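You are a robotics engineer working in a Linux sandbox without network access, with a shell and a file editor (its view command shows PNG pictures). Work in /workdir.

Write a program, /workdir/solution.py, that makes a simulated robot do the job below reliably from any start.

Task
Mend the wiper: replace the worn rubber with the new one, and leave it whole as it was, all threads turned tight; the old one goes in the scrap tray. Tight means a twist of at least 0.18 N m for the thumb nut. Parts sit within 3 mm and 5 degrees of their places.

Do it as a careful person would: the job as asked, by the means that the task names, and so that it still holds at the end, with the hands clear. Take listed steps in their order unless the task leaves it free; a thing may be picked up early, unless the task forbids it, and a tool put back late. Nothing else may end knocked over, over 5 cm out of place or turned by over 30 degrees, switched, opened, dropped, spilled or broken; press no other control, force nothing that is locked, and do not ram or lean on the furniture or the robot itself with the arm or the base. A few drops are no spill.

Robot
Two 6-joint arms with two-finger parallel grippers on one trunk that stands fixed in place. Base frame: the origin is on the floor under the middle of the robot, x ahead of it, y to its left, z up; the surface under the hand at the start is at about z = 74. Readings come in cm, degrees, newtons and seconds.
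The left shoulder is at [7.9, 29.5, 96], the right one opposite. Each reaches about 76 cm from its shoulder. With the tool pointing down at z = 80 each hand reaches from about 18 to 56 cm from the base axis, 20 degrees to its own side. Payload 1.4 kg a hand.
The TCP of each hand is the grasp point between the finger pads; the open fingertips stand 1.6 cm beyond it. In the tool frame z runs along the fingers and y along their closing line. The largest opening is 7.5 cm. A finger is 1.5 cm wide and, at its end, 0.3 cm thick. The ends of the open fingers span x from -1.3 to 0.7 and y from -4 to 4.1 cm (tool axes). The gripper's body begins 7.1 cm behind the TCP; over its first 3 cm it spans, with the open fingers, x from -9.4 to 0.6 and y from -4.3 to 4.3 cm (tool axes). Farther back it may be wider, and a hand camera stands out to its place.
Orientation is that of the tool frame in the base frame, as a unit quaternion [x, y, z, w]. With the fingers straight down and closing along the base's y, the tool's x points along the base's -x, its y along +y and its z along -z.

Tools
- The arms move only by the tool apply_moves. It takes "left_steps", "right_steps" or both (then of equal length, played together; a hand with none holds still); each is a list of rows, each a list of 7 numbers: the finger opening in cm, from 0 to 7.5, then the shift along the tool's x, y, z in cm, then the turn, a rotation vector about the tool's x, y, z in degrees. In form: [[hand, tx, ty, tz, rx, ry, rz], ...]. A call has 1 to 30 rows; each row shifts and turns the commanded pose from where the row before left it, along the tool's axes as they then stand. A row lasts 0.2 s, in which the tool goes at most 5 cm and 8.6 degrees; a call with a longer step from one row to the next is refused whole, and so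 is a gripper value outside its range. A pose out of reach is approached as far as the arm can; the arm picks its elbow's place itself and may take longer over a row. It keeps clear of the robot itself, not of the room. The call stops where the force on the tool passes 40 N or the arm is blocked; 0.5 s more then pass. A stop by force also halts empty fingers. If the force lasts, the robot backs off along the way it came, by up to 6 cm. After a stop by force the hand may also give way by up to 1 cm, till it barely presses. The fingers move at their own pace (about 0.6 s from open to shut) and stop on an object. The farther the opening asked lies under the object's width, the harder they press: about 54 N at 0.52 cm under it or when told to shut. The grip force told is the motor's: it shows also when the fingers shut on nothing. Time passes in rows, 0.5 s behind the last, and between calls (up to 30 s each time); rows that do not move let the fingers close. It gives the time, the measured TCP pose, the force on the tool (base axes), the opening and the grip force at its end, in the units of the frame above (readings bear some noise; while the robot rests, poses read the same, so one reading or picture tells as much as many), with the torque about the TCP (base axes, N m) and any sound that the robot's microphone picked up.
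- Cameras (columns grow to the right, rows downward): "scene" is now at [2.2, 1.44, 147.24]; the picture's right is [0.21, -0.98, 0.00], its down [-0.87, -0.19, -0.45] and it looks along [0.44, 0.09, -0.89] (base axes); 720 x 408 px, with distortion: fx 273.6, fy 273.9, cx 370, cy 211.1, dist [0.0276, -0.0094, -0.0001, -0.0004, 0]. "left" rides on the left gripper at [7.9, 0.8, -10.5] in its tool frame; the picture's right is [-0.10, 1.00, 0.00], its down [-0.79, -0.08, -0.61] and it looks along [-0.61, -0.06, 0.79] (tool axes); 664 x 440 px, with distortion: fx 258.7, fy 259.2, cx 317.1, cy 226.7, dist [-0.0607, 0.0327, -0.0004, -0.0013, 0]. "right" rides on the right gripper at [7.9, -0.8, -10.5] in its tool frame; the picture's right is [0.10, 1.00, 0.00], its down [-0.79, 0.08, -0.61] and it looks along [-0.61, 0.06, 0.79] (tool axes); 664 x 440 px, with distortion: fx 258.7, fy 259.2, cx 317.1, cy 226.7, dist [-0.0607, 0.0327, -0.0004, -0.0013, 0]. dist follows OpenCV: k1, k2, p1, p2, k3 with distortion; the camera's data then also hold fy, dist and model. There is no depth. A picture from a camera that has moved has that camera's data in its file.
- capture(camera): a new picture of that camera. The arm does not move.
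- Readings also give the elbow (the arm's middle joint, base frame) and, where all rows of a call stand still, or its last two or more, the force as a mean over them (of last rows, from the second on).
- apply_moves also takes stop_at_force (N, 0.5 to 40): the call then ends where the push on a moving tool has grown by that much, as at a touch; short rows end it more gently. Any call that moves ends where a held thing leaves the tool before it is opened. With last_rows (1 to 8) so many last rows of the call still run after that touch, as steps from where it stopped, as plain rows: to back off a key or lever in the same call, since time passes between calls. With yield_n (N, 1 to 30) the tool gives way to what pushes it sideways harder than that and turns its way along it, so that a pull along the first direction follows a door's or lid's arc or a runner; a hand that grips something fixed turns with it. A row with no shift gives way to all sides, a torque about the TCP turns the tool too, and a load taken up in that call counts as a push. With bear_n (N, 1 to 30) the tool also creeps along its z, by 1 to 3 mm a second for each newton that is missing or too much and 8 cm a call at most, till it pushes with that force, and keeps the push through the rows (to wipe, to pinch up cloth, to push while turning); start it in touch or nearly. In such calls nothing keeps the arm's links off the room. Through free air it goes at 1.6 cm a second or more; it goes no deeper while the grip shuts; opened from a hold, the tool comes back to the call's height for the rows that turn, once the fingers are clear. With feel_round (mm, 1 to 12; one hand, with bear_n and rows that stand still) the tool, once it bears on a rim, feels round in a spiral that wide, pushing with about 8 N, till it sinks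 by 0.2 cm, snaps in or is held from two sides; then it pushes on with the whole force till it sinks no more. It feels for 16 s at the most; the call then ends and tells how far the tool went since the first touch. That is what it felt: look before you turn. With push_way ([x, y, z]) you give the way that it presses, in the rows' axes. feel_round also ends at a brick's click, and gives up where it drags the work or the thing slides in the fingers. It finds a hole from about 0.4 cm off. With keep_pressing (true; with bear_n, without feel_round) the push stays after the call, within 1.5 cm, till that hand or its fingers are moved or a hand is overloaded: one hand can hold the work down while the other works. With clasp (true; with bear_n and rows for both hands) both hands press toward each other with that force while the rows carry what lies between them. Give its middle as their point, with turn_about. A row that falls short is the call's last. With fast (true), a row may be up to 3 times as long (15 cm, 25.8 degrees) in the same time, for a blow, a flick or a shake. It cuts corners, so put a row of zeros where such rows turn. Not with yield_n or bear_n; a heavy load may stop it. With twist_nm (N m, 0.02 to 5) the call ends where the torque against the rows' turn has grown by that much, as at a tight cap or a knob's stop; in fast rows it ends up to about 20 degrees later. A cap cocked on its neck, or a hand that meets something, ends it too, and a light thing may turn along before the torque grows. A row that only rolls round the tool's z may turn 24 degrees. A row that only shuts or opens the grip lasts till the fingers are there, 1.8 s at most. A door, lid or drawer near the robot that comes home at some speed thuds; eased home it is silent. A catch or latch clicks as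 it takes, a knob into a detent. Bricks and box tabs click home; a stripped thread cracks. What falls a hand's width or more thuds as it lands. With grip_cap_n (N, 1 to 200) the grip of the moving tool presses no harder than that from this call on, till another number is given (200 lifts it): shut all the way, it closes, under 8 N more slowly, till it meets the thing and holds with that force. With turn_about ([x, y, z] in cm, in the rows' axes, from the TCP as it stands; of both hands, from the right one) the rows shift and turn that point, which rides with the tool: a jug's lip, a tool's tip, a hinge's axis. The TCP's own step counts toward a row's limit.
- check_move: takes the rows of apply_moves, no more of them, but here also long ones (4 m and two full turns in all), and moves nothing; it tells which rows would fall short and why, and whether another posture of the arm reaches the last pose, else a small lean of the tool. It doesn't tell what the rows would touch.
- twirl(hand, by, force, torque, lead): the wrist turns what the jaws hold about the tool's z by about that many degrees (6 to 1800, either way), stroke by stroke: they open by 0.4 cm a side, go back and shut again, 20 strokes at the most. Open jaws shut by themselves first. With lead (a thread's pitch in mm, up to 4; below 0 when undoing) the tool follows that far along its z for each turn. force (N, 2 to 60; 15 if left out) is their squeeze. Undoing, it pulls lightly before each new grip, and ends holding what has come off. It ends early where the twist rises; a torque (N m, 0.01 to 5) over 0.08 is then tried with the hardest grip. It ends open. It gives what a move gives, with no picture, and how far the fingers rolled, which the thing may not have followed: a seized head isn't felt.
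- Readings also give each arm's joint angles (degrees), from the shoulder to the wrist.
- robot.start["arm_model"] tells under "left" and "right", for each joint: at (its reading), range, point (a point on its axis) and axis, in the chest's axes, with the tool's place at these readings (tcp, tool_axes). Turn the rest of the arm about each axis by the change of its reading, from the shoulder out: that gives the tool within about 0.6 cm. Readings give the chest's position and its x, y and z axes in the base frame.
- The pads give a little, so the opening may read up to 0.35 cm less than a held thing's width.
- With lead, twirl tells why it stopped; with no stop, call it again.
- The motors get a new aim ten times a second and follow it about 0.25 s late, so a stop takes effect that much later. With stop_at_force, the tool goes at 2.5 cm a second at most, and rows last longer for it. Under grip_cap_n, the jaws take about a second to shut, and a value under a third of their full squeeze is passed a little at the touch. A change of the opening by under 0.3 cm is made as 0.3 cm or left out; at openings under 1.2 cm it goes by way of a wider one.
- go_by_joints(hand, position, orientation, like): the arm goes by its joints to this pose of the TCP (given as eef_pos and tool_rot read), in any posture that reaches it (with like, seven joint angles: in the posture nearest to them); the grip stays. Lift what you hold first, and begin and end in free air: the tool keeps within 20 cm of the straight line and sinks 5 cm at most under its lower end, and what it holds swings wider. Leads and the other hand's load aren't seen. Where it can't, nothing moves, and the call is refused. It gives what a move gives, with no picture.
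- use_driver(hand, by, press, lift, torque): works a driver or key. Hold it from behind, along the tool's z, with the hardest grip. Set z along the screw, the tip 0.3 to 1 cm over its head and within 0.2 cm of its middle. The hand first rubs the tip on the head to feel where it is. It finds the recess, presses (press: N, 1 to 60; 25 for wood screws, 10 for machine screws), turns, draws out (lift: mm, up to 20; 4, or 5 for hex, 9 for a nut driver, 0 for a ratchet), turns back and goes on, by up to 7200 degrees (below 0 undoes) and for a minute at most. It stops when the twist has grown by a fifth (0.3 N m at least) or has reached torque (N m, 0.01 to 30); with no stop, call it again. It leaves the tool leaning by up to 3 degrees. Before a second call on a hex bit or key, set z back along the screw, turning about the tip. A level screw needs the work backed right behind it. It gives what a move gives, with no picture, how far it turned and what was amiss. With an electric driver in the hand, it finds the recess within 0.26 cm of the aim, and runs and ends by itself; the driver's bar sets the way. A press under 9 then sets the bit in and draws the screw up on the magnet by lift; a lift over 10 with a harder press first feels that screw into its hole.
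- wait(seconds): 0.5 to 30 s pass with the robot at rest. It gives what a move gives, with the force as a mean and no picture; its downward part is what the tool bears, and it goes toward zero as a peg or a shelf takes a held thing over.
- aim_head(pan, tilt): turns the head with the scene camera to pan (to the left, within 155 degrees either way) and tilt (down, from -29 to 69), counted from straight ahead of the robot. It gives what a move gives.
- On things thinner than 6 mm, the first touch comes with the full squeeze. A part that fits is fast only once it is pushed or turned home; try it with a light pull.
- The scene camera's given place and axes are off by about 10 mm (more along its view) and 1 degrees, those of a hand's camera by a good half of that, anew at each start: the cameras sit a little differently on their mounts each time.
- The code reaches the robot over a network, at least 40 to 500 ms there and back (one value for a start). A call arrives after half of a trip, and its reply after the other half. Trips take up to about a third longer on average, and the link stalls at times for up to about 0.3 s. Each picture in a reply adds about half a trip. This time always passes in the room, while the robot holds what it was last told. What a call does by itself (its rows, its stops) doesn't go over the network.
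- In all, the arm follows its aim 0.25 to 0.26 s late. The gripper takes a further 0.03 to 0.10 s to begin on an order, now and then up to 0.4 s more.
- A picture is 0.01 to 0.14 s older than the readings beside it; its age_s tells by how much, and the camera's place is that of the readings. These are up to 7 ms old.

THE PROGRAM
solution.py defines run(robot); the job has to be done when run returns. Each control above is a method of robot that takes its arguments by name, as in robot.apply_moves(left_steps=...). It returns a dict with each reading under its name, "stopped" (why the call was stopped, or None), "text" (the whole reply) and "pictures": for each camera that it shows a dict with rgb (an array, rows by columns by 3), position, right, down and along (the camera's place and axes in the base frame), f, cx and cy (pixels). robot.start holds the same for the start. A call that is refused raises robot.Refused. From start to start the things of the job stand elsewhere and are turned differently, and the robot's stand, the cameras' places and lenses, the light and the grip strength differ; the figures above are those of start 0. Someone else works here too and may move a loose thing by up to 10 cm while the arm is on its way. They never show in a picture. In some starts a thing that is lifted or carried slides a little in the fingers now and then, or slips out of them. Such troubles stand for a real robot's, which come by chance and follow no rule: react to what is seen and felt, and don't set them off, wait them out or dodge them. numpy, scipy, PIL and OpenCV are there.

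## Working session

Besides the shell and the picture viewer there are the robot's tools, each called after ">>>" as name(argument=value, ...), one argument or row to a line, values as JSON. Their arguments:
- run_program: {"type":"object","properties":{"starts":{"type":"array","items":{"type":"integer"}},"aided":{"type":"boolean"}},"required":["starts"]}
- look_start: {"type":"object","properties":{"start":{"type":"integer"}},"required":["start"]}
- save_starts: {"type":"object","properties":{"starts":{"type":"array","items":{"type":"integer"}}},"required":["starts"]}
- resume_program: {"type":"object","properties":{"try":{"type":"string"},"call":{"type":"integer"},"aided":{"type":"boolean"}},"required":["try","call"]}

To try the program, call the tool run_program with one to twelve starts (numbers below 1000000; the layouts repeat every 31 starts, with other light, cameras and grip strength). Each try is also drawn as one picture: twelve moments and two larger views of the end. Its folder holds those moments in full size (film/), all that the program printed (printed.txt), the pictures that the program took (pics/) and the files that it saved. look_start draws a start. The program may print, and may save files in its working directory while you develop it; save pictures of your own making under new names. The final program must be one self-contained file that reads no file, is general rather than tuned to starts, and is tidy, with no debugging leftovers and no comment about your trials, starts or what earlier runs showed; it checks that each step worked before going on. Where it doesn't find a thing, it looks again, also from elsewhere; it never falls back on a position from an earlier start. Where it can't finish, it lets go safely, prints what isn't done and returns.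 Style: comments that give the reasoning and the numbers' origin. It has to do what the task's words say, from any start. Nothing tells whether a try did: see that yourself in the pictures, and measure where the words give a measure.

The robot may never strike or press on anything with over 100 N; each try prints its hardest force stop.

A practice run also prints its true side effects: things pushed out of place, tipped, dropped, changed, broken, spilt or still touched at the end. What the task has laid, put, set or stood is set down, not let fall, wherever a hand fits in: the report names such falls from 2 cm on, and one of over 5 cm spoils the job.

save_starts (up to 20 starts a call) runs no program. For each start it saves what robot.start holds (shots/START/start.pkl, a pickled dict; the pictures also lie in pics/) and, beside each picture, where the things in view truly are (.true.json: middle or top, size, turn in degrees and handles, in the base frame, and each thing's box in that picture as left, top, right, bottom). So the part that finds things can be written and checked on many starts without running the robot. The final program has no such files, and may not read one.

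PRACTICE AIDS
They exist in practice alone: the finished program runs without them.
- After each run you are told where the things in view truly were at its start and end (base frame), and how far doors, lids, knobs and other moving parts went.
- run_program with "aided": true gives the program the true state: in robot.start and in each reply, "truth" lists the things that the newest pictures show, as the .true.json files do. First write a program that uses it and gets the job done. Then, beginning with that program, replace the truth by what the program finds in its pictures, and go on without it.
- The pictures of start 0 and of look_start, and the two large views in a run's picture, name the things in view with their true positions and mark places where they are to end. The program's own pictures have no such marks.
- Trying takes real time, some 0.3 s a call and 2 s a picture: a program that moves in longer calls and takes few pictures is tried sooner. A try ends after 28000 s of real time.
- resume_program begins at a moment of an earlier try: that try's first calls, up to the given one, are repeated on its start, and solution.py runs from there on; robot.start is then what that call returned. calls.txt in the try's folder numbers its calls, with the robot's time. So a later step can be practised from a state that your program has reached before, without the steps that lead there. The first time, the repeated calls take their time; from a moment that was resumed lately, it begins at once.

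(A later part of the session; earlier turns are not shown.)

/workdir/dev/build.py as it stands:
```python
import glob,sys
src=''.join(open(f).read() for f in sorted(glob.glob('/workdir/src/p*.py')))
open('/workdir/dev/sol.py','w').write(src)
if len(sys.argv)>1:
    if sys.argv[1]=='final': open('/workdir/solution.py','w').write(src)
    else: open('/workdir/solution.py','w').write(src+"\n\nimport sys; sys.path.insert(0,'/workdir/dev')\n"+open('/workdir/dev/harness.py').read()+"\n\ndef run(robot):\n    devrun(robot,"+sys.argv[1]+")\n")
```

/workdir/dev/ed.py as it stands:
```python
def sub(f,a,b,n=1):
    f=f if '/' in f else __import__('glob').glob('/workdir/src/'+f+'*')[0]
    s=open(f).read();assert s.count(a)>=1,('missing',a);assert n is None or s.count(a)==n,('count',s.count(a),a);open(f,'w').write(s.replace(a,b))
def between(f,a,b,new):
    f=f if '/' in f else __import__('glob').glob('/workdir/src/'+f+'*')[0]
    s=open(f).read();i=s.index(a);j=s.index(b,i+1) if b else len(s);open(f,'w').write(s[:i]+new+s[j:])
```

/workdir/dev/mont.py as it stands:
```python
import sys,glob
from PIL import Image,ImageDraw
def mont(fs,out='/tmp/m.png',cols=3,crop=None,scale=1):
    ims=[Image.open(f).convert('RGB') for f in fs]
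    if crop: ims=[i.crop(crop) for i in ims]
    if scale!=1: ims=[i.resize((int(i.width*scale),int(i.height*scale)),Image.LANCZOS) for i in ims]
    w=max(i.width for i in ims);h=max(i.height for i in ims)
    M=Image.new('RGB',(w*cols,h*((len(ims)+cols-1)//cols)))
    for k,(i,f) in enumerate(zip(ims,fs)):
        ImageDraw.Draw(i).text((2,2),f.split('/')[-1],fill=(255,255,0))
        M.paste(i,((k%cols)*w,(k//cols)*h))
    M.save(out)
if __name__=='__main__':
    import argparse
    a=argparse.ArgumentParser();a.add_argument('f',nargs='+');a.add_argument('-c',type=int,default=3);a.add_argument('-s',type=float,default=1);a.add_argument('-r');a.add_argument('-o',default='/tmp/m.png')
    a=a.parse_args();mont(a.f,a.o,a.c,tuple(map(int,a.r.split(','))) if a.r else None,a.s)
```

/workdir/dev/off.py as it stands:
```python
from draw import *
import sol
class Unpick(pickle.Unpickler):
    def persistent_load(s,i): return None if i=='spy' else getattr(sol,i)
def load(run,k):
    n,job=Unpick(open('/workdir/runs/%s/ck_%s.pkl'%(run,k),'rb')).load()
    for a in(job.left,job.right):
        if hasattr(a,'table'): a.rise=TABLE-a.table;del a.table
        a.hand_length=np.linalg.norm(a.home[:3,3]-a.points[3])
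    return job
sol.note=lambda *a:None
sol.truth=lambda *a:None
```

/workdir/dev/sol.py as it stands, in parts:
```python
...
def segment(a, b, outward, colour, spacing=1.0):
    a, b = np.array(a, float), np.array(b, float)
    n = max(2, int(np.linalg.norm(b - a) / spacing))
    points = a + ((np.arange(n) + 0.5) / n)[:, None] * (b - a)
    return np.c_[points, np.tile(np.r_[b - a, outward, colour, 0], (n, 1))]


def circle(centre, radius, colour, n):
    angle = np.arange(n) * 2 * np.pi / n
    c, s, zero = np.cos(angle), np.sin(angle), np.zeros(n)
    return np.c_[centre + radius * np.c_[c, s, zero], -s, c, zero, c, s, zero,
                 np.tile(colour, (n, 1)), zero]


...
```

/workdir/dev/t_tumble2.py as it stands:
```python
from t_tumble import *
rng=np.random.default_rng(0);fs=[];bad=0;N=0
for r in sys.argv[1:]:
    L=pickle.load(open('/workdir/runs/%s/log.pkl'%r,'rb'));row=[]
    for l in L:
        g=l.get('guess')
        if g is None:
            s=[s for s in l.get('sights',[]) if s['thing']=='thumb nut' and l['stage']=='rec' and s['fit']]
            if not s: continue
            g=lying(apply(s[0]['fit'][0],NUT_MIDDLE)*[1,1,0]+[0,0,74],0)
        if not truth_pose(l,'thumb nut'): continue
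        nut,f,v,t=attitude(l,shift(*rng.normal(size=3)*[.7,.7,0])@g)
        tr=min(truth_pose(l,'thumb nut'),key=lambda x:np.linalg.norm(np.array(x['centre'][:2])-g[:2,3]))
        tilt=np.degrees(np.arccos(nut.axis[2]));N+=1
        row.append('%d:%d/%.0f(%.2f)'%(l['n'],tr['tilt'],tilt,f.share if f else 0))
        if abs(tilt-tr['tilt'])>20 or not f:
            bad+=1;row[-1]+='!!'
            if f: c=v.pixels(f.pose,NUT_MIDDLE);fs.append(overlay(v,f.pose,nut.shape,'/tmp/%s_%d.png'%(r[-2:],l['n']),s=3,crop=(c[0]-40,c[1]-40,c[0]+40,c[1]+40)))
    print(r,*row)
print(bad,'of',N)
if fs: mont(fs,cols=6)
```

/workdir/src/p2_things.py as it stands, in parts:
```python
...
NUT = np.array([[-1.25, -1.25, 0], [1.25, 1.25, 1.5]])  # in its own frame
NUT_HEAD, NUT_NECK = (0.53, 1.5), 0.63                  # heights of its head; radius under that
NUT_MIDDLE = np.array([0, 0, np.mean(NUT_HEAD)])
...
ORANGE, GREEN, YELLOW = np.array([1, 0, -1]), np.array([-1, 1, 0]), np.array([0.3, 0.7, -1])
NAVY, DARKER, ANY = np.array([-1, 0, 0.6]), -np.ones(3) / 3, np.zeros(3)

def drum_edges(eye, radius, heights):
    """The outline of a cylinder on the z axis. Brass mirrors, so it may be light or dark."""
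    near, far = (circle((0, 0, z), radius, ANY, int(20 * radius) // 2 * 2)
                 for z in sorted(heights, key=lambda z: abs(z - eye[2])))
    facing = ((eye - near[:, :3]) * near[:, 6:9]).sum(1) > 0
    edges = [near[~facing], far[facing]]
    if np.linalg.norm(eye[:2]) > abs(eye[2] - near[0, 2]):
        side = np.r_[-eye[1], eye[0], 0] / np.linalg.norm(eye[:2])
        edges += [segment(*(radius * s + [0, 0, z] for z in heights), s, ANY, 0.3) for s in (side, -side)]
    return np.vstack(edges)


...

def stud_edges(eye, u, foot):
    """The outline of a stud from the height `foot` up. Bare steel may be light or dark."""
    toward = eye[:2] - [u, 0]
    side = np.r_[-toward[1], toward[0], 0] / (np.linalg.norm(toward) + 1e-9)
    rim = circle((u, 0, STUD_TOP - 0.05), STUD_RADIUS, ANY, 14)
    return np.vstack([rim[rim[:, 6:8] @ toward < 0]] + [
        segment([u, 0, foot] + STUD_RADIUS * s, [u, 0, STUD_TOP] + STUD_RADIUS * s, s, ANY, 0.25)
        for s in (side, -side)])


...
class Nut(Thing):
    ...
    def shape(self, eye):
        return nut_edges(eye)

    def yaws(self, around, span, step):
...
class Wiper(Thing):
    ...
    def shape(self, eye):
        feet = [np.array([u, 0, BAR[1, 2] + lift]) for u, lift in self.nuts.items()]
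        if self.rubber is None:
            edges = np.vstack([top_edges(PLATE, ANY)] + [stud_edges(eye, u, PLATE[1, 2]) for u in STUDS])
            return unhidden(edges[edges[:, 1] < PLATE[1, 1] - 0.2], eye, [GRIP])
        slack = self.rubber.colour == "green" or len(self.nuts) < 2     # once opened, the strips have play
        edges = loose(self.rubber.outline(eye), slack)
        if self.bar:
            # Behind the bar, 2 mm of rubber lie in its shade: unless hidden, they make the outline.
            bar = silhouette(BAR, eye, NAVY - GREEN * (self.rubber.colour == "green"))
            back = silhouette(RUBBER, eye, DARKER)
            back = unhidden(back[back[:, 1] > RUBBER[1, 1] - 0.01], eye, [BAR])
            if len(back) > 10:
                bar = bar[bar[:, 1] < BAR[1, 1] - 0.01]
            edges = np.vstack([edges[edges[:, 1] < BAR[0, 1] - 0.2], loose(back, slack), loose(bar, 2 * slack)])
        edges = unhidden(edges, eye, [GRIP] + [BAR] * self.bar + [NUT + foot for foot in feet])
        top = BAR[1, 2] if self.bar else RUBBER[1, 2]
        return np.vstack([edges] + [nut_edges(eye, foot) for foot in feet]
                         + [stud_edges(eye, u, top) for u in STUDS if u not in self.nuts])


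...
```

View /tmp/m.png

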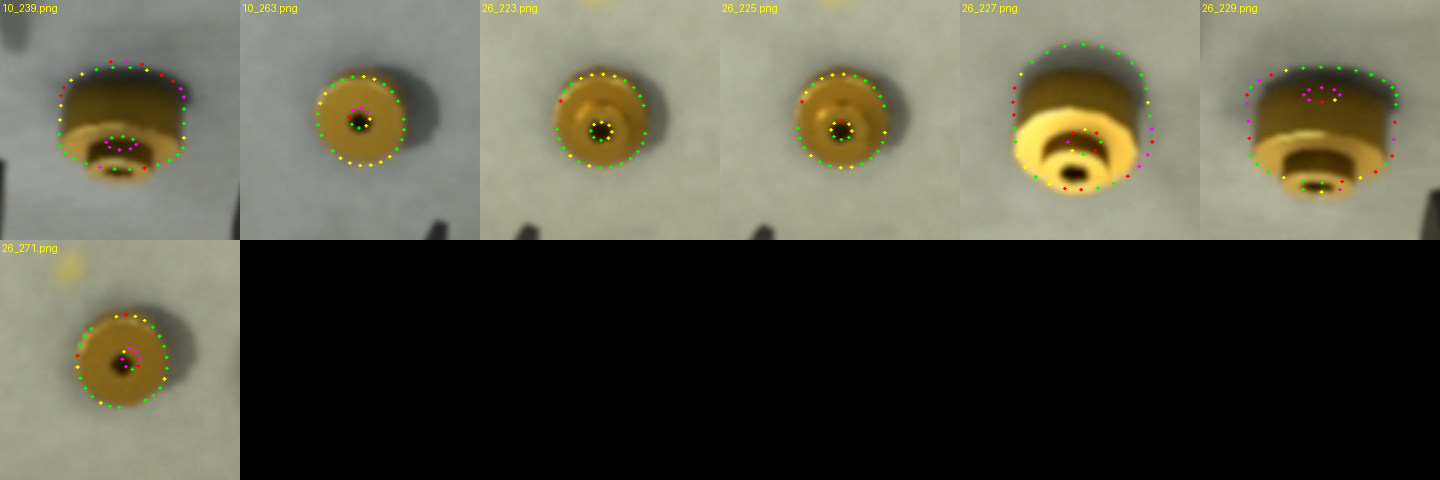

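```bash
cd /workdir/dev; python3 - <<'E'
from ed import *
between('p2','def drum_edges(','def stud_edges','''def drum_edges(eye, radius, heights, colour):
    """The outline of a cylinder on the z axis."""
    near, far = (circle((0, 0, z), radius, colour, int(20 * radius) // 2 * 2)
                 for z in sorted(heights, key=lambda z: abs(z - eye[2])))
    facing = ((eye - near[:, :3]) * near[:, 6:9]).sum(1) > 0
    edges = [near[~facing], far[facing]]
    if np.linalg.norm(eye[:2]) > abs(eye[2] - near[0, 2]):
        side = np.r_[-eye[1], eye[0], 0] / np.linalg.norm(eye[:2])
        edges += [segment(*(radius * s + [0, 0, z] for z in heights), s, colour, 0.3) for s in (side, -side)]
    return np.vstack(edges)


def nut_edges(eye, colour, foot=np.zeros(3)):
    """The outline of a nut's head, of as much of its neck as shows, and of its bore."""
    eye = eye - foot
    neck = drum_edges(eye, NUT_NECK, (0, NUT_HEAD[0]), ANY)
    ray = eye - neck[:, :3]
    on_head = neck[:, :2] + ray[:, :2] * (NUT_HEAD[0] - neck[:, 2:3]) / ray[:, 2:]
    stands_out = np.linalg.norm(on_head, axis=1) > NUT[1, 0] + 0.15
    neck[stands_out, 9:12] = colour
    edges = [drum_edges(eye, NUT[1, 0], NUT_HEAD, colour), neck[stands_out | (eye[2] < NUT_HEAD[0])]]
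    if abs(eye[2] - NUT_MIDDLE[2]) > 0.35 * np.linalg.norm(eye[:2]):
        edges.append(circle((0, 0, NUT[int(eye[2] > 0), 2]), 0.3, -YELLOW, 8))
    return np.vstack(edges) + np.r_[foot, np.zeros(10)]


''')
sub('p2','''        return nut_edges(eye)
''','''        return nut_edges(eye, YELLOW)

    def gripped(self, width):
        """Brass mirrors: between the dark fingers it may be lighter or darker than what is behind."""
        return lambda eye: nut_edges(eye, ANY)
''')
sub('p2','[nut_edges(eye, foot) for foot in feet]','[nut_edges(eye, ANY, foot) for foot in feet]')
E
python3 build.py; python3 t_tumble2.py 057_start10 057_start18 057_start26;  cp /tmp/m.png /tmp/m2.png; python3 t_tumble.py normal | tail -16;  python3 t_tumble.py 055_start6 "(124,146,152,155,158,160)" "(33.5,-5,75)" | cut -c1-110; python3 t_tumble.py 055_start13 "(638,642,645,647,663,666)" "(33,-6,75)" | cut -c1-110
```

```text
057_start10 178:42/41(0.87) 180:42/125(0.61)!! 182:42/39(0.82) 184:42/42(0.97) 186:42/42(0.91) 200:90/89(0.96) 202:90/92(0.61) 204:90/89(0.72) 206:90/90(0.93) 208:90/89(0.92) 222:180/8(0.97)!! 224:180/174(0.77) 226:180/179(0.68) 228:180/179(0.70) 230:180/179(0.68) 233:180/177(0.75) 235:180/13(0.94)!! 237:180/178(0.72) 239:180/179(0.80) 263:0/35(0.81)!! 265:0/3(0.97) 267:0/1(0.84) 281:0/2(1.00) 283:0/4(0.84) 285:0/2(0.94) 289:0/2(0.97) 302:0/1(1.00)
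057_start18 168:42/42(0.97) 170:42/44(0.88) 172:42/42(0.88) 174:42/42(0.95) 176:42/41(0.94) 190:90/89(1.00) 192:90/92(0.79) 194:90/90(0.80) 196:90/89(0.87) 198:90/90(0.97) 254:90/89(1.00) 256:90/91(0.93) 258:90/93(0.93) 282:0/3(0.84) 284:0/1(0.91) 286:0/2(0.97) 290:0/1(1.00) 303:0/2(0.88)
057_start26 168:42/41(0.89) 170:42/126(0.61)!! 172:42/42(0.88) 174:42/42(0.95) 176:42/41(0.91) 190:90/90(0.98) 192:90/92(0.61) 194:90/91(0.74) 196:90/90(0.93) 198:90/90(0.94) 212:180/13(0.94)!! 214:180/42(0.76)!! 216:180/31(0.71)!! 218:180/179(0.66) 220:180/178(0.73) 223:180/14(1.00)!! 225:180/11(0.91)!! 227:180/178(0.78) 229:180/179(0.85) 253:90/92(0.93) 255:90/91(0.90) 257:90/93(0.90) 271:0/3(0.88) 273:0/2(0.81) 275:0/5(0.91) 279:0/3(0.97) 292:0/0(0.88)
10 of 72
124 (np.float64(0.7), np.int64(26)) tilt 140 head -5 [33.35 -4.99 75.48] 2.8s [([32.0, 6.0, 77.2], 0), ([34.2,
146 (np.float64(0.7), np.int64(31)) tilt 137 head -1 [33.65 -5.19 74.95] 2.9s [([32.0, 6.0, 77.2], 0), ([34.2,
152 (np.float64(0.81), np.int64(44)) tilt 139 head -2 [33.73 -5.07 74.98] 0.4s [([32.0, 6.0, 77.2], 0), ([34.2
155 (np.float64(0.86), np.int64(38)) tilt 137 head -1 [33.76 -5.08 74.97] 0.4s [([32.0, 6.0, 77.2], 0), ([34.2
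158 (np.float64(0.75), np.int64(33)) tilt 139 head -0 [33.81 -5.04 75.07] 2.8s [([32.0, 6.0, 77.2], 0), ([34.2
160 (np.float64(0.68), np.int64(26)) tilt 137 head -0 [33.74 -5.03 74.93] 2.8s [([32.0, 6.0, 77.2], 0), ([34.2
638 (np.float64(0.92), np.int64(35)) tilt 105 head 1 [33.49 -5.89 74.32] 1.6s [([28.2, 17.6, 74.7], 0), ([35.5
642 (np.float64(0.61), np.int64(33)) tilt 104 head 4 [33.87 -6.03 74.32] 2.8s [([28.2, 17.6, 74.7], 0), ([35.5
645 (np.float64(0.8), np.int64(32)) tilt 101 head 1 [33.77 -5.99 74.31] 1.6s [([28.2, 17.6, 74.7], 0), ([35.5,
647 (np.float64(0.9), np.int64(36)) tilt 106 head 0 [33.54 -5.93 74.32] 1.6s [([28.2, 17.6, 74.7], 0), ([35.5,
663 (np.float64(0.63), np.int64(34)) tilt 99 head 1 [33.92 -5.89 74.3 ] 2.7s [([28.2, 17.6, 74.7], 0), ([35.5,
666 (np.float64(0.88), np.int64(35)) tilt 102 head 1 [33.79 -5.83 74.31] 1.5s [([28.2, 17.6, 74.7], 0), ([35.5Traceback (most recent call last):
  File "/workdir/dev/t_tumble.py", line 17, in <module>
    tilt=np.degrees(np.arccos(nut.axis[2]));out.append('%d:%.0f%s'%(l['n'],tilt,'*'*nut.fallen));R.append((tilt,f.share if f else 0,t,nut.pose[2,3]-74))
                                                                                ~~~^~~~~~~~~~~
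TypeError: can't multiply sequence by non-int of type 'numpy.bool'
```

```bash
cd /workdir; ls; wc -l src/*.py; ls runs | tail -20; cat dev/build.py
```

```text
dev
pics
runs
shots
solution.py
src
start0
  103 src/p0_geometry.py
  247 src/p1_camera.py
  364 src/p2_things.py
  318 src/p3_arm.py
  416 src/p4_job.py
  445 src/p5_job.py
 1893 total
053_start5
054_start2
054_start5
055_start13
055_start14
055_start15
055_start16
055_start17
055_start19
055_start20
055_start22
055_start23
055_start24
055_start25
055_start6
056_start19
057_start10
057_start18
057_start21
057_start26
import glob,sys
src=''.join(open(f).read() for f in sorted(glob.glob('/workdir/src/p*.py')))
open('/workdir/dev/sol.py','w').write(src)
if len(sys.argv)>1:
    if sys.argv[1]=='final': open('/workdir/solution.py','w').write(src)
    else: open('/workdir/solution.py','w').write(src+"\n\nimport sys; sys.path.insert(0,'/workdir/dev')\n"+open('/workdir/dev/harness.py').read()+"\n\ndef run(robot):\n    devrun(robot,"+sys.argv[1]+")\n")
```

```bash
cd /workdir; cat src/p0_geometry.py src/p1_camera.py
```

```text
"""Mend the wiper: swap its worn rubber for the new one and screw it together again.

Units are cm, degrees, N and N m. Poses are 4 x 4 matrices, in the base frame unless named
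otherwise. The wiper's own frame lies on the table midway between its two studs: x runs along
the wiper, y points to its grip and z up. The rubbers and the clamp bar carry that same frame
with them, so a part is in its place when its pose equals the wiper's.
"""
import itertools

import cv2
import numpy as np
from scipy.optimize import least_squares
from scipy.spatial.transform import Rotation

TABLE = 74.0        # height of the table top, from the robot's description


class Stuck(Exception):
    """A step has gone wrong; the text says how."""


# ---------------------------------------------------------------------------------------------
# Poses
# ---------------------------------------------------------------------------------------------

def rotation(vector):
    """Rotation matrix of a rotation vector in degrees."""
    return cv2.Rodrigues(np.radians(np.asarray(vector, float)))[0]


def rotation_vector(R):
    return np.degrees(Rotation.from_matrix(R).as_rotvec())


def frame(R=np.eye(3), p=(0, 0, 0)):
    T = np.eye(4)
    T[:3, :3], T[:3, 3] = R, p
    return T


def shift(x=0, y=0, z=0):
    return frame(p=(x, y, z))


def turn(x=0, y=0, z=0):
    return frame(rotation((x, y, z)))


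def inverse(T):
    return frame(T[:3, :3].T, -T[:3, :3].T @ T[:3, 3])


def apply(T, points):
    return np.asarray(points, float) @ T[:3, :3].T + T[:3, 3]


def from_vector(x):
    """Pose of six numbers: a shift and a rotation vector."""
    return frame(rotation(x[3:]), x[:3])


def to_vector(T):
    return np.r_[T[:3, 3], rotation_vector(T[:3, :3])]


def gap(A, B):
    """Shift and turn, in base axes, that lead from pose A to pose B."""
    return np.r_[B[:3, 3] - A[:3, 3], rotation_vector(B[:3, :3] @ A[:3, :3].T)]


def moved(A, g):
    """Pose A after the shift and turn g, in base axes."""
    return frame(rotation(g[3:]) @ A[:3, :3], A[:3, 3] + g[:3])


def raised(T, dz):
    return shift(z=dz) @ T


def wrap(angle):
    return (angle + 180) % 360 - 180


def yaw_of(T):
    """Heading of a pose, read from its y axis; for a tool that is the closing line."""
    return np.degrees(np.arctan2(-T[0, 1], T[1, 1]))


def lying(p, yaw):
    return frame(rotation((0, 0, yaw)), p)


def levelled(T):
    return lying(T[:3, 3], yaw_of(T))


def down(p, yaw, pitch=0, lean=0):
    """Tool pose with the fingers down. At yaw 0 the camera is on the robot's side of them.

    Pitch tips the tool about its closing line (below 0 the fingers point away from the camera,
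    which gains reach); lean tips it sideways.
    """
    return lying(p, yaw) @ turn(y=180) @ turn(x=lean) @ turn(y=pitch)


# ---------------------------------------------------------------------------------------------
# Pictures, and fitting the edges of a known shape to them
# ---------------------------------------------------------------------------------------------

class View:
    """A picture with its camera's lens and pose."""

    def __init__(self, picture, camera=None):
        self.image = picture["rgb"].astype(np.float32)
        axes = np.array([picture["right"], picture["down"], picture["along"]]).T
        told = frame(Rotation.from_matrix(axes).as_matrix(), picture["position"])
        self.camera = told if camera is None else camera
        self.focal = np.array([picture["f"], picture.get("fy", picture["f"])])
        self.centre = np.array([picture["cx"], picture["cy"]])
        self.distortion = np.array(picture.get("dist", np.zeros(5)), float)
        self.usable = np.zeros(self.image.shape[:2], bool)
        self.usable[4:-4, 4:-4] = True

    def pixels(self, pose, points):
        """Pixels of points given in the frame `pose`; those far out of sight land outside."""
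        return self.through_lens(apply(inverse(self.camera) @ pose, points))

    def through_lens(self, points):
        x, y = np.moveaxis(points[..., :2] / np.maximum(points[..., 2:], 0.01), -1, 0)
        k1, k2, p1, p2, k3 = self.distortion
        r = np.minimum(x * x + y * y, 3.0)      # the lens's polynomial ends with the picture
        return np.stack([x * k + 2 * p1 * x * y + p2 * (r + 2 * x * x),
                         y * k + p1 * (r + 2 * y * y) + 2 * p2 * x * y], -1) * self.focal + self.centre

    def shows(self, uv):
        height, width = self.usable.shape
        return self.usable[np.clip(uv[..., 1], 0, height - 1).astype(int),
                           np.clip(uv[..., 0], 0, width - 1).astype(int)]

    def hide(self, pose, box):
        """Leave out the pixels that a box at this pose covers."""
        points = list(itertools.product(np.linspace(*box[:, 0], 12), *box.T[1:]))
        outline = cv2.convexHull(self.pixels(pose, points).round().astype(np.int32))
        mask = cv2.fillConvexPoly(np.zeros(self.usable.shape, np.uint8), outline, 1)
        self.usable &= cv2.dilate(mask, np.ones((9, 9), np.uint8)) == 0

    def sample(self, uv, image=None):
        uv = np.clip(uv, -10, 5000).astype(np.float32)
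        return cv2.remap(self.image if image is None else image, uv[..., 0], uv[..., 1],
                         cv2.INTER_CUBIC, borderMode=cv2.BORDER_REPLICATE)

    def crossings(self, uv, normal, reach, colour):
        """Along each normal, where the image falls most steeply in the given colour.

        A colour of zeros takes any change. Returns the offsets in pixels, and which were found.
        """
        s = np.arange(-reach - 1, reach + 1.01, 0.5)
        across, along = s[None, :, None] * normal[:, None], normal[:, None, ::-1] * [-1, 1]
        profile = sum(self.sample(uv[:, None] + across + k * along) for k in (-1, 0, 1)) / 3
        change, s = (profile[:, :-3] - profile[:, 3:]) / 1.5, (s[:-3] + s[3:]) / 2
        colour = np.broadcast_to(colour, (len(uv), 3))
        slope = np.where(colour.any(1)[:, None], np.einsum("ijk,ik->ij", change, colour),
                         np.linalg.norm(change, axis=2) / np.sqrt(3))
        inner = slope[:, 1:-1]
        peak = (inner >= slope[:, :-2]) & (inner > slope[:, 2:]) & (inner > 0)
        merit = np.sqrt(np.where(peak, inner, 0)) * np.exp(-0.5 * (s[1:-1] / reach) ** 2)
        k, i = merit.argmax(1) + 1, np.arange(len(uv))
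        before, at, after = slope[i, k - 1], slope[i, k], slope[i, k + 1]
        offset = s[k] + 0.25 * (before - after) / np.minimum(before - 2 * at + after, -1e-6)
        return offset, peak.any(1) & (at > 3)       # 3 levels a pixel stand clear of the grain


# An edge is a row of 13 numbers: a point, the edge's direction, the direction that leads off the
# thing, the colour in which the thing stands out from what lies beside it, and the number of the
# loose part that it belongs to (0 for none).
PLAY = (0.08, 0.08, 0.6)     # how far a loose part lies off in x, y and yaw: its holes' clearance


def segment(a, b, outward, colour, spacing=1.0):
    a, b = np.array(a, float), np.array(b, float)
    n = max(2, int(np.linalg.norm(b - a) / spacing))
    points = a + ((np.arange(n) + 0.5) / n)[:, None] * (b - a)
    return np.c_[points, np.tile(np.r_[b - a, outward, colour, 0], (n, 1))]


def circle(centre, radius, colour, n):
    angle = np.arange(n) * 2 * np.pi / n
    c, s, zero = np.cos(angle), np.sin(angle), np.zeros(n)
    return np.c_[centre + radius * np.c_[c, s, zero], -s, c, zero, c, s, zero,
                 np.tile(colour, (n, 1)), zero]


def loose(edges, part):
    return np.c_[edges[:, :12], np.full(len(edges), part)]


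def with_play(edges, play):
    """The edges with the two loose parts shifted and turned by these six numbers."""
    x, y, yaw = np.r_[0, 0, 0, play].reshape(3, 3)[edges[:, 12].astype(int)].T
    edges = edges.copy()
    edges[:, :2] += np.c_[x, y] + np.radians(yaw)[:, None] * edges[:, 1::-1] * [-1, 1]
    return edges


def top_edges(box, colour):
    (x0, y0, _), (x1, y1, z) = box
    return np.vstack([segment((x0, y0, z), (x1, y0, z), (0, -1, 0), colour),
                      segment((x0, y1, z), (x1, y1, z), (0, 1, 0), colour),
                      segment((x0, y0, z), (x0, y1, z), (-1, 0, 0), colour, 0.3),
                      segment((x1, y0, z), (x1, y1, z), (1, 0, 0), colour, 0.3)])


def silhouette(box, eye, colour):
    """The edges of a box that part a face turned to the eye from one turned away."""
    edges = []
    for i, sj, sk in itertools.product(range(3), (0, 1), (0, 1)):
        j, k = (i + 1) % 3, (i + 2) % 3
        a, outward = box[0].copy(), np.zeros(3)
        a[j], a[k], outward[j], outward[k] = box[sj, j], box[sk, k], 2 * sj - 1, 2 * sk - 1
        b = a.copy()
        b[i] = box[1, i]
        facing = (eye - a) * outward > 0
        if facing[j] != facing[k]:
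            edges.append(segment(a, b, outward, colour, 1.0 if i == 0 else 0.3))
    return np.vstack(edges)


def unhidden(edges, eye, boxes):
    """The edges that none of the boxes hides from the eye."""
    for box in boxes:
        ray = eye - edges[:, :3]
        t = (box[:, None] - edges[:, :3]) / np.where(np.abs(ray) < 1e-9, 1e-9, ray)
        enter, leave = t.min(0).max(1), t.max(0).min(1)
        edges = edges[~((leave > enter + 1e-4) & (leave > 0.01) & (enter < 1))]
    return edges


def projected(view, pose, edges):
    """Pixels of the edge points, and there the unit normals that lead off the thing."""
    uv = view.pixels(pose, edges[:, :3])
    along = view.pixels(pose, edges[:, :3] + 1e-3 * edges[:, 3:6]) - uv
    off = view.pixels(pose, edges[:, :3] + 1e-2 * edges[:, 6:9]) - uv
    normal = along[:, ::-1] * [1, -1] / (np.linalg.norm(along, axis=1)[:, None] + 1e-12)
    return uv, normal * np.where((normal * off).sum(1) < 0, -1, 1)[:, None]


class Fit:
    """The pose at which a shape's edges fall on the edges in a view.

    `shape(eye)` gives the edges to be seen from an eye in the shape's frame, `spread` how far
    the pose may lie from the guess (shift and turn, in its own axes). `share` is the part of the
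    edge points that found their edge.
    """

    def __init__(self, view, shape, guess, spread, reaches=(8, 6, 4, 3, 2, 2, 1.5), begin=(0, 0, 0)):
        def pixels(x):
            return view.pixels(guess @ from_vector(x[:6]), with_play(edges, x[6:])[:, :3])

        x, prior = np.r_[begin, np.zeros(9)], np.diag(1 / np.r_[spread, PLAY, PLAY] ** 2)
        self.pose, self.share, self.merit = guess, 0.0, 0.0
        self.count, self.play = 0, np.zeros(6)   #DEV
        for reach in reaches:
            pose = guess @ from_vector(x[:6])
            edges = shape((inverse(pose) @ view.camera)[:3, 3])
            edges = edges[view.shows(pixels(x))]
            if len(edges) < 8:
                return
            uv, normal = projected(view, pose, with_play(edges, x[6:]))
            J = np.array([((pixels(x + d) - uv) * normal).sum(1) / 1e-3 for d in 1e-3 * np.eye(12)]).T
            offset, found = view.crossings(uv, normal, reach, edges[:, 9:12])
            step, scale = np.zeros(12), max(0.4, reach / 4)
            for _ in range(4):      # neighbouring points err together, so each counts as 1.4 px off
                weight = found / (1 + ((offset - J @ step) / scale) ** 2) / max(1.4, scale) ** 2
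                certainty = J.T @ (J * weight[:, None]) + prior
                step = np.linalg.solve(certainty, J.T @ (weight * offset) - prior @ x)
            x += step
        good = found & (np.abs(offset - J @ step) < 0.8)
        self.pose, self.covariance = guess @ from_vector(x[:6]), np.linalg.inv(certainty)[:6, :6]
        self.share, self.merit = good.mean(), good.mean() * good.sum()
        self.count, self.play = good.sum(), x[6:]   #DEV


def best_fit(view, shape, guess, spread):
    """Long edges draw a fit in sideways but not lengthwise, so begin it anew at steps that way."""
    fits = [Fit(view, shape, guess, spread)]
    if 0.25 < fits[0].share < 0.88:
        change = inverse(guess) @ fits[0].pose
        aligned = guess @ lying(change[:3, 3] * [1, 1, 0], yaw_of(change))
        fits += [Fit(view, shape, aligned @ shift(x), spread) for x in np.arange(-3, 3.1, 0.5)]
    return max(fits, key=lambda fit: fit.merit)


def scan(view, shape, guess, span, swing):
    """Of level poses round the guess, the one at which the shape's edges meet most contrast."""
    edges = shape((inverse(guess) @ view.camera)[:3, 3])
    light = cv2.GaussianBlur(np.log(view.image.mean(2) + 10), (0, 0), 1.0)
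    steps, best = np.arange(-span, span + 0.01, 0.05 + span / 50), (-1, guess)
    shifts = np.array(list(itertools.product(steps, steps, [0])))
    for yaw in np.arange(-swing, swing + 0.01, 0.5 + swing / 20):
        pose = guess @ turn(z=yaw)
        normal, uv = projected(view, pose, edges)[1], view.pixels(pose, edges[:, :3] + shifts[:, None])
        contrast = np.abs(view.sample(uv + normal, light) - view.sample(uv - normal, light))
        score = (np.sqrt(np.minimum(contrast, 0.15)) * view.shows(uv)).sum(1)
        if score.max() > best[0]:
            best = (score.max(), pose @ shift(*shifts[score.argmax()]))
    return best[1]


# A finger's outline as the hand's camera sees it, measured in its pictures: tool axes, with y
# counted from the finger's pad.
FINGER = np.array([[-3.985, 0.172, -2.331], [-1.758, 0.02, 0.128], [-0.465, 0.013, 1.537],
                   [0.544, 0.022, 1.565], [0.637, 0.265, 1.556], [0.623, 0.763, -1.161],
                   [0.62, 2.295, -4.808]])


def hand_outline(view, mount, width):
    """The pixels that the gripper itself covers, with a margin."""
    mask, to_camera = np.zeros(view.usable.shape, np.uint8), inverse(mount)
    finger = np.vstack([[-8, 0, -4], FINGER, [0.6, 3, -6.5]]) + [0, width / 2, 0]
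    finger = np.vstack([finger, [0.6, 0, -6.5], [-8, 0, -6.5]])
    for side in (1, -1):
        uv = view.through_lens(apply(to_camera, finger * [1, side, 1]))
        cv2.fillPoly(mask, [uv.round().astype(np.int32)], 1)
    mask[int(view.through_lens(apply(to_camera, [0.6, 0, -5.8]))[1]):] = 1
    return cv2.dilate(mask, np.ones((7, 7), np.uint8)) > 0


def fit_mount(picture, mount, width):
    """The camera's true pose on the hand, from where it sees the fingers; and the fit's share."""
    view, edges = View(picture, mount), []
    for side in (1, -1):
        outline = (FINGER + [0, width / 2, 0]) * [1, side, 1]
        for a, b, n in zip(outline[:-1], outline[1:], (10, 6, 4, 2, 8, 10)):
            points = a + np.linspace(0.15, 0.85, n)[:, None] * (b - a)
            outward = side * np.cross(b - a, a - mount[:3, 3])
            edges.append(np.c_[points, np.tile(np.r_[b - a, outward, DARKER, 0], (n, 1))])
    edges = np.vstack(edges)
    edges[:, :3] = apply(inverse(mount), edges[:, :3])
    edges[:, 3:6], edges[:, 6:9] = edges[:, 3:6] @ mount[:3, :3], edges[:, 6:9] @ mount[:3, :3]

    # The camera may sit 5 mm off, which is many pixels: first try shifts all round.
    light = cv2.GaussianBlur(np.log(view.image.max(2) + 10), (0, 0), 1.5)
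    side_way = np.arange(-2, 2.01, 0.12)
    shifts = np.array(list(itertools.product(side_way, side_way, np.arange(-2.4, 2.41, 0.3))))
    normal, uv = projected(view, mount, edges)[1], view.through_lens(edges[:, :3] + shifts[:, None])
    step = view.sample(uv + 2.5 * normal, light) - view.sample(uv - 2.5 * normal, light)
    begin = shifts[np.clip(step, -0.3, 0.5).mean(1).argmax()]
    fit = Fit(view, lambda eye: edges, mount, (1, 1, 2, 1.4, 1.4, 1.4), (5, 3, 3, 2, 2, 1.5), begin)
    return mount @ inverse(fit.pose) @ mount, fit.share
```

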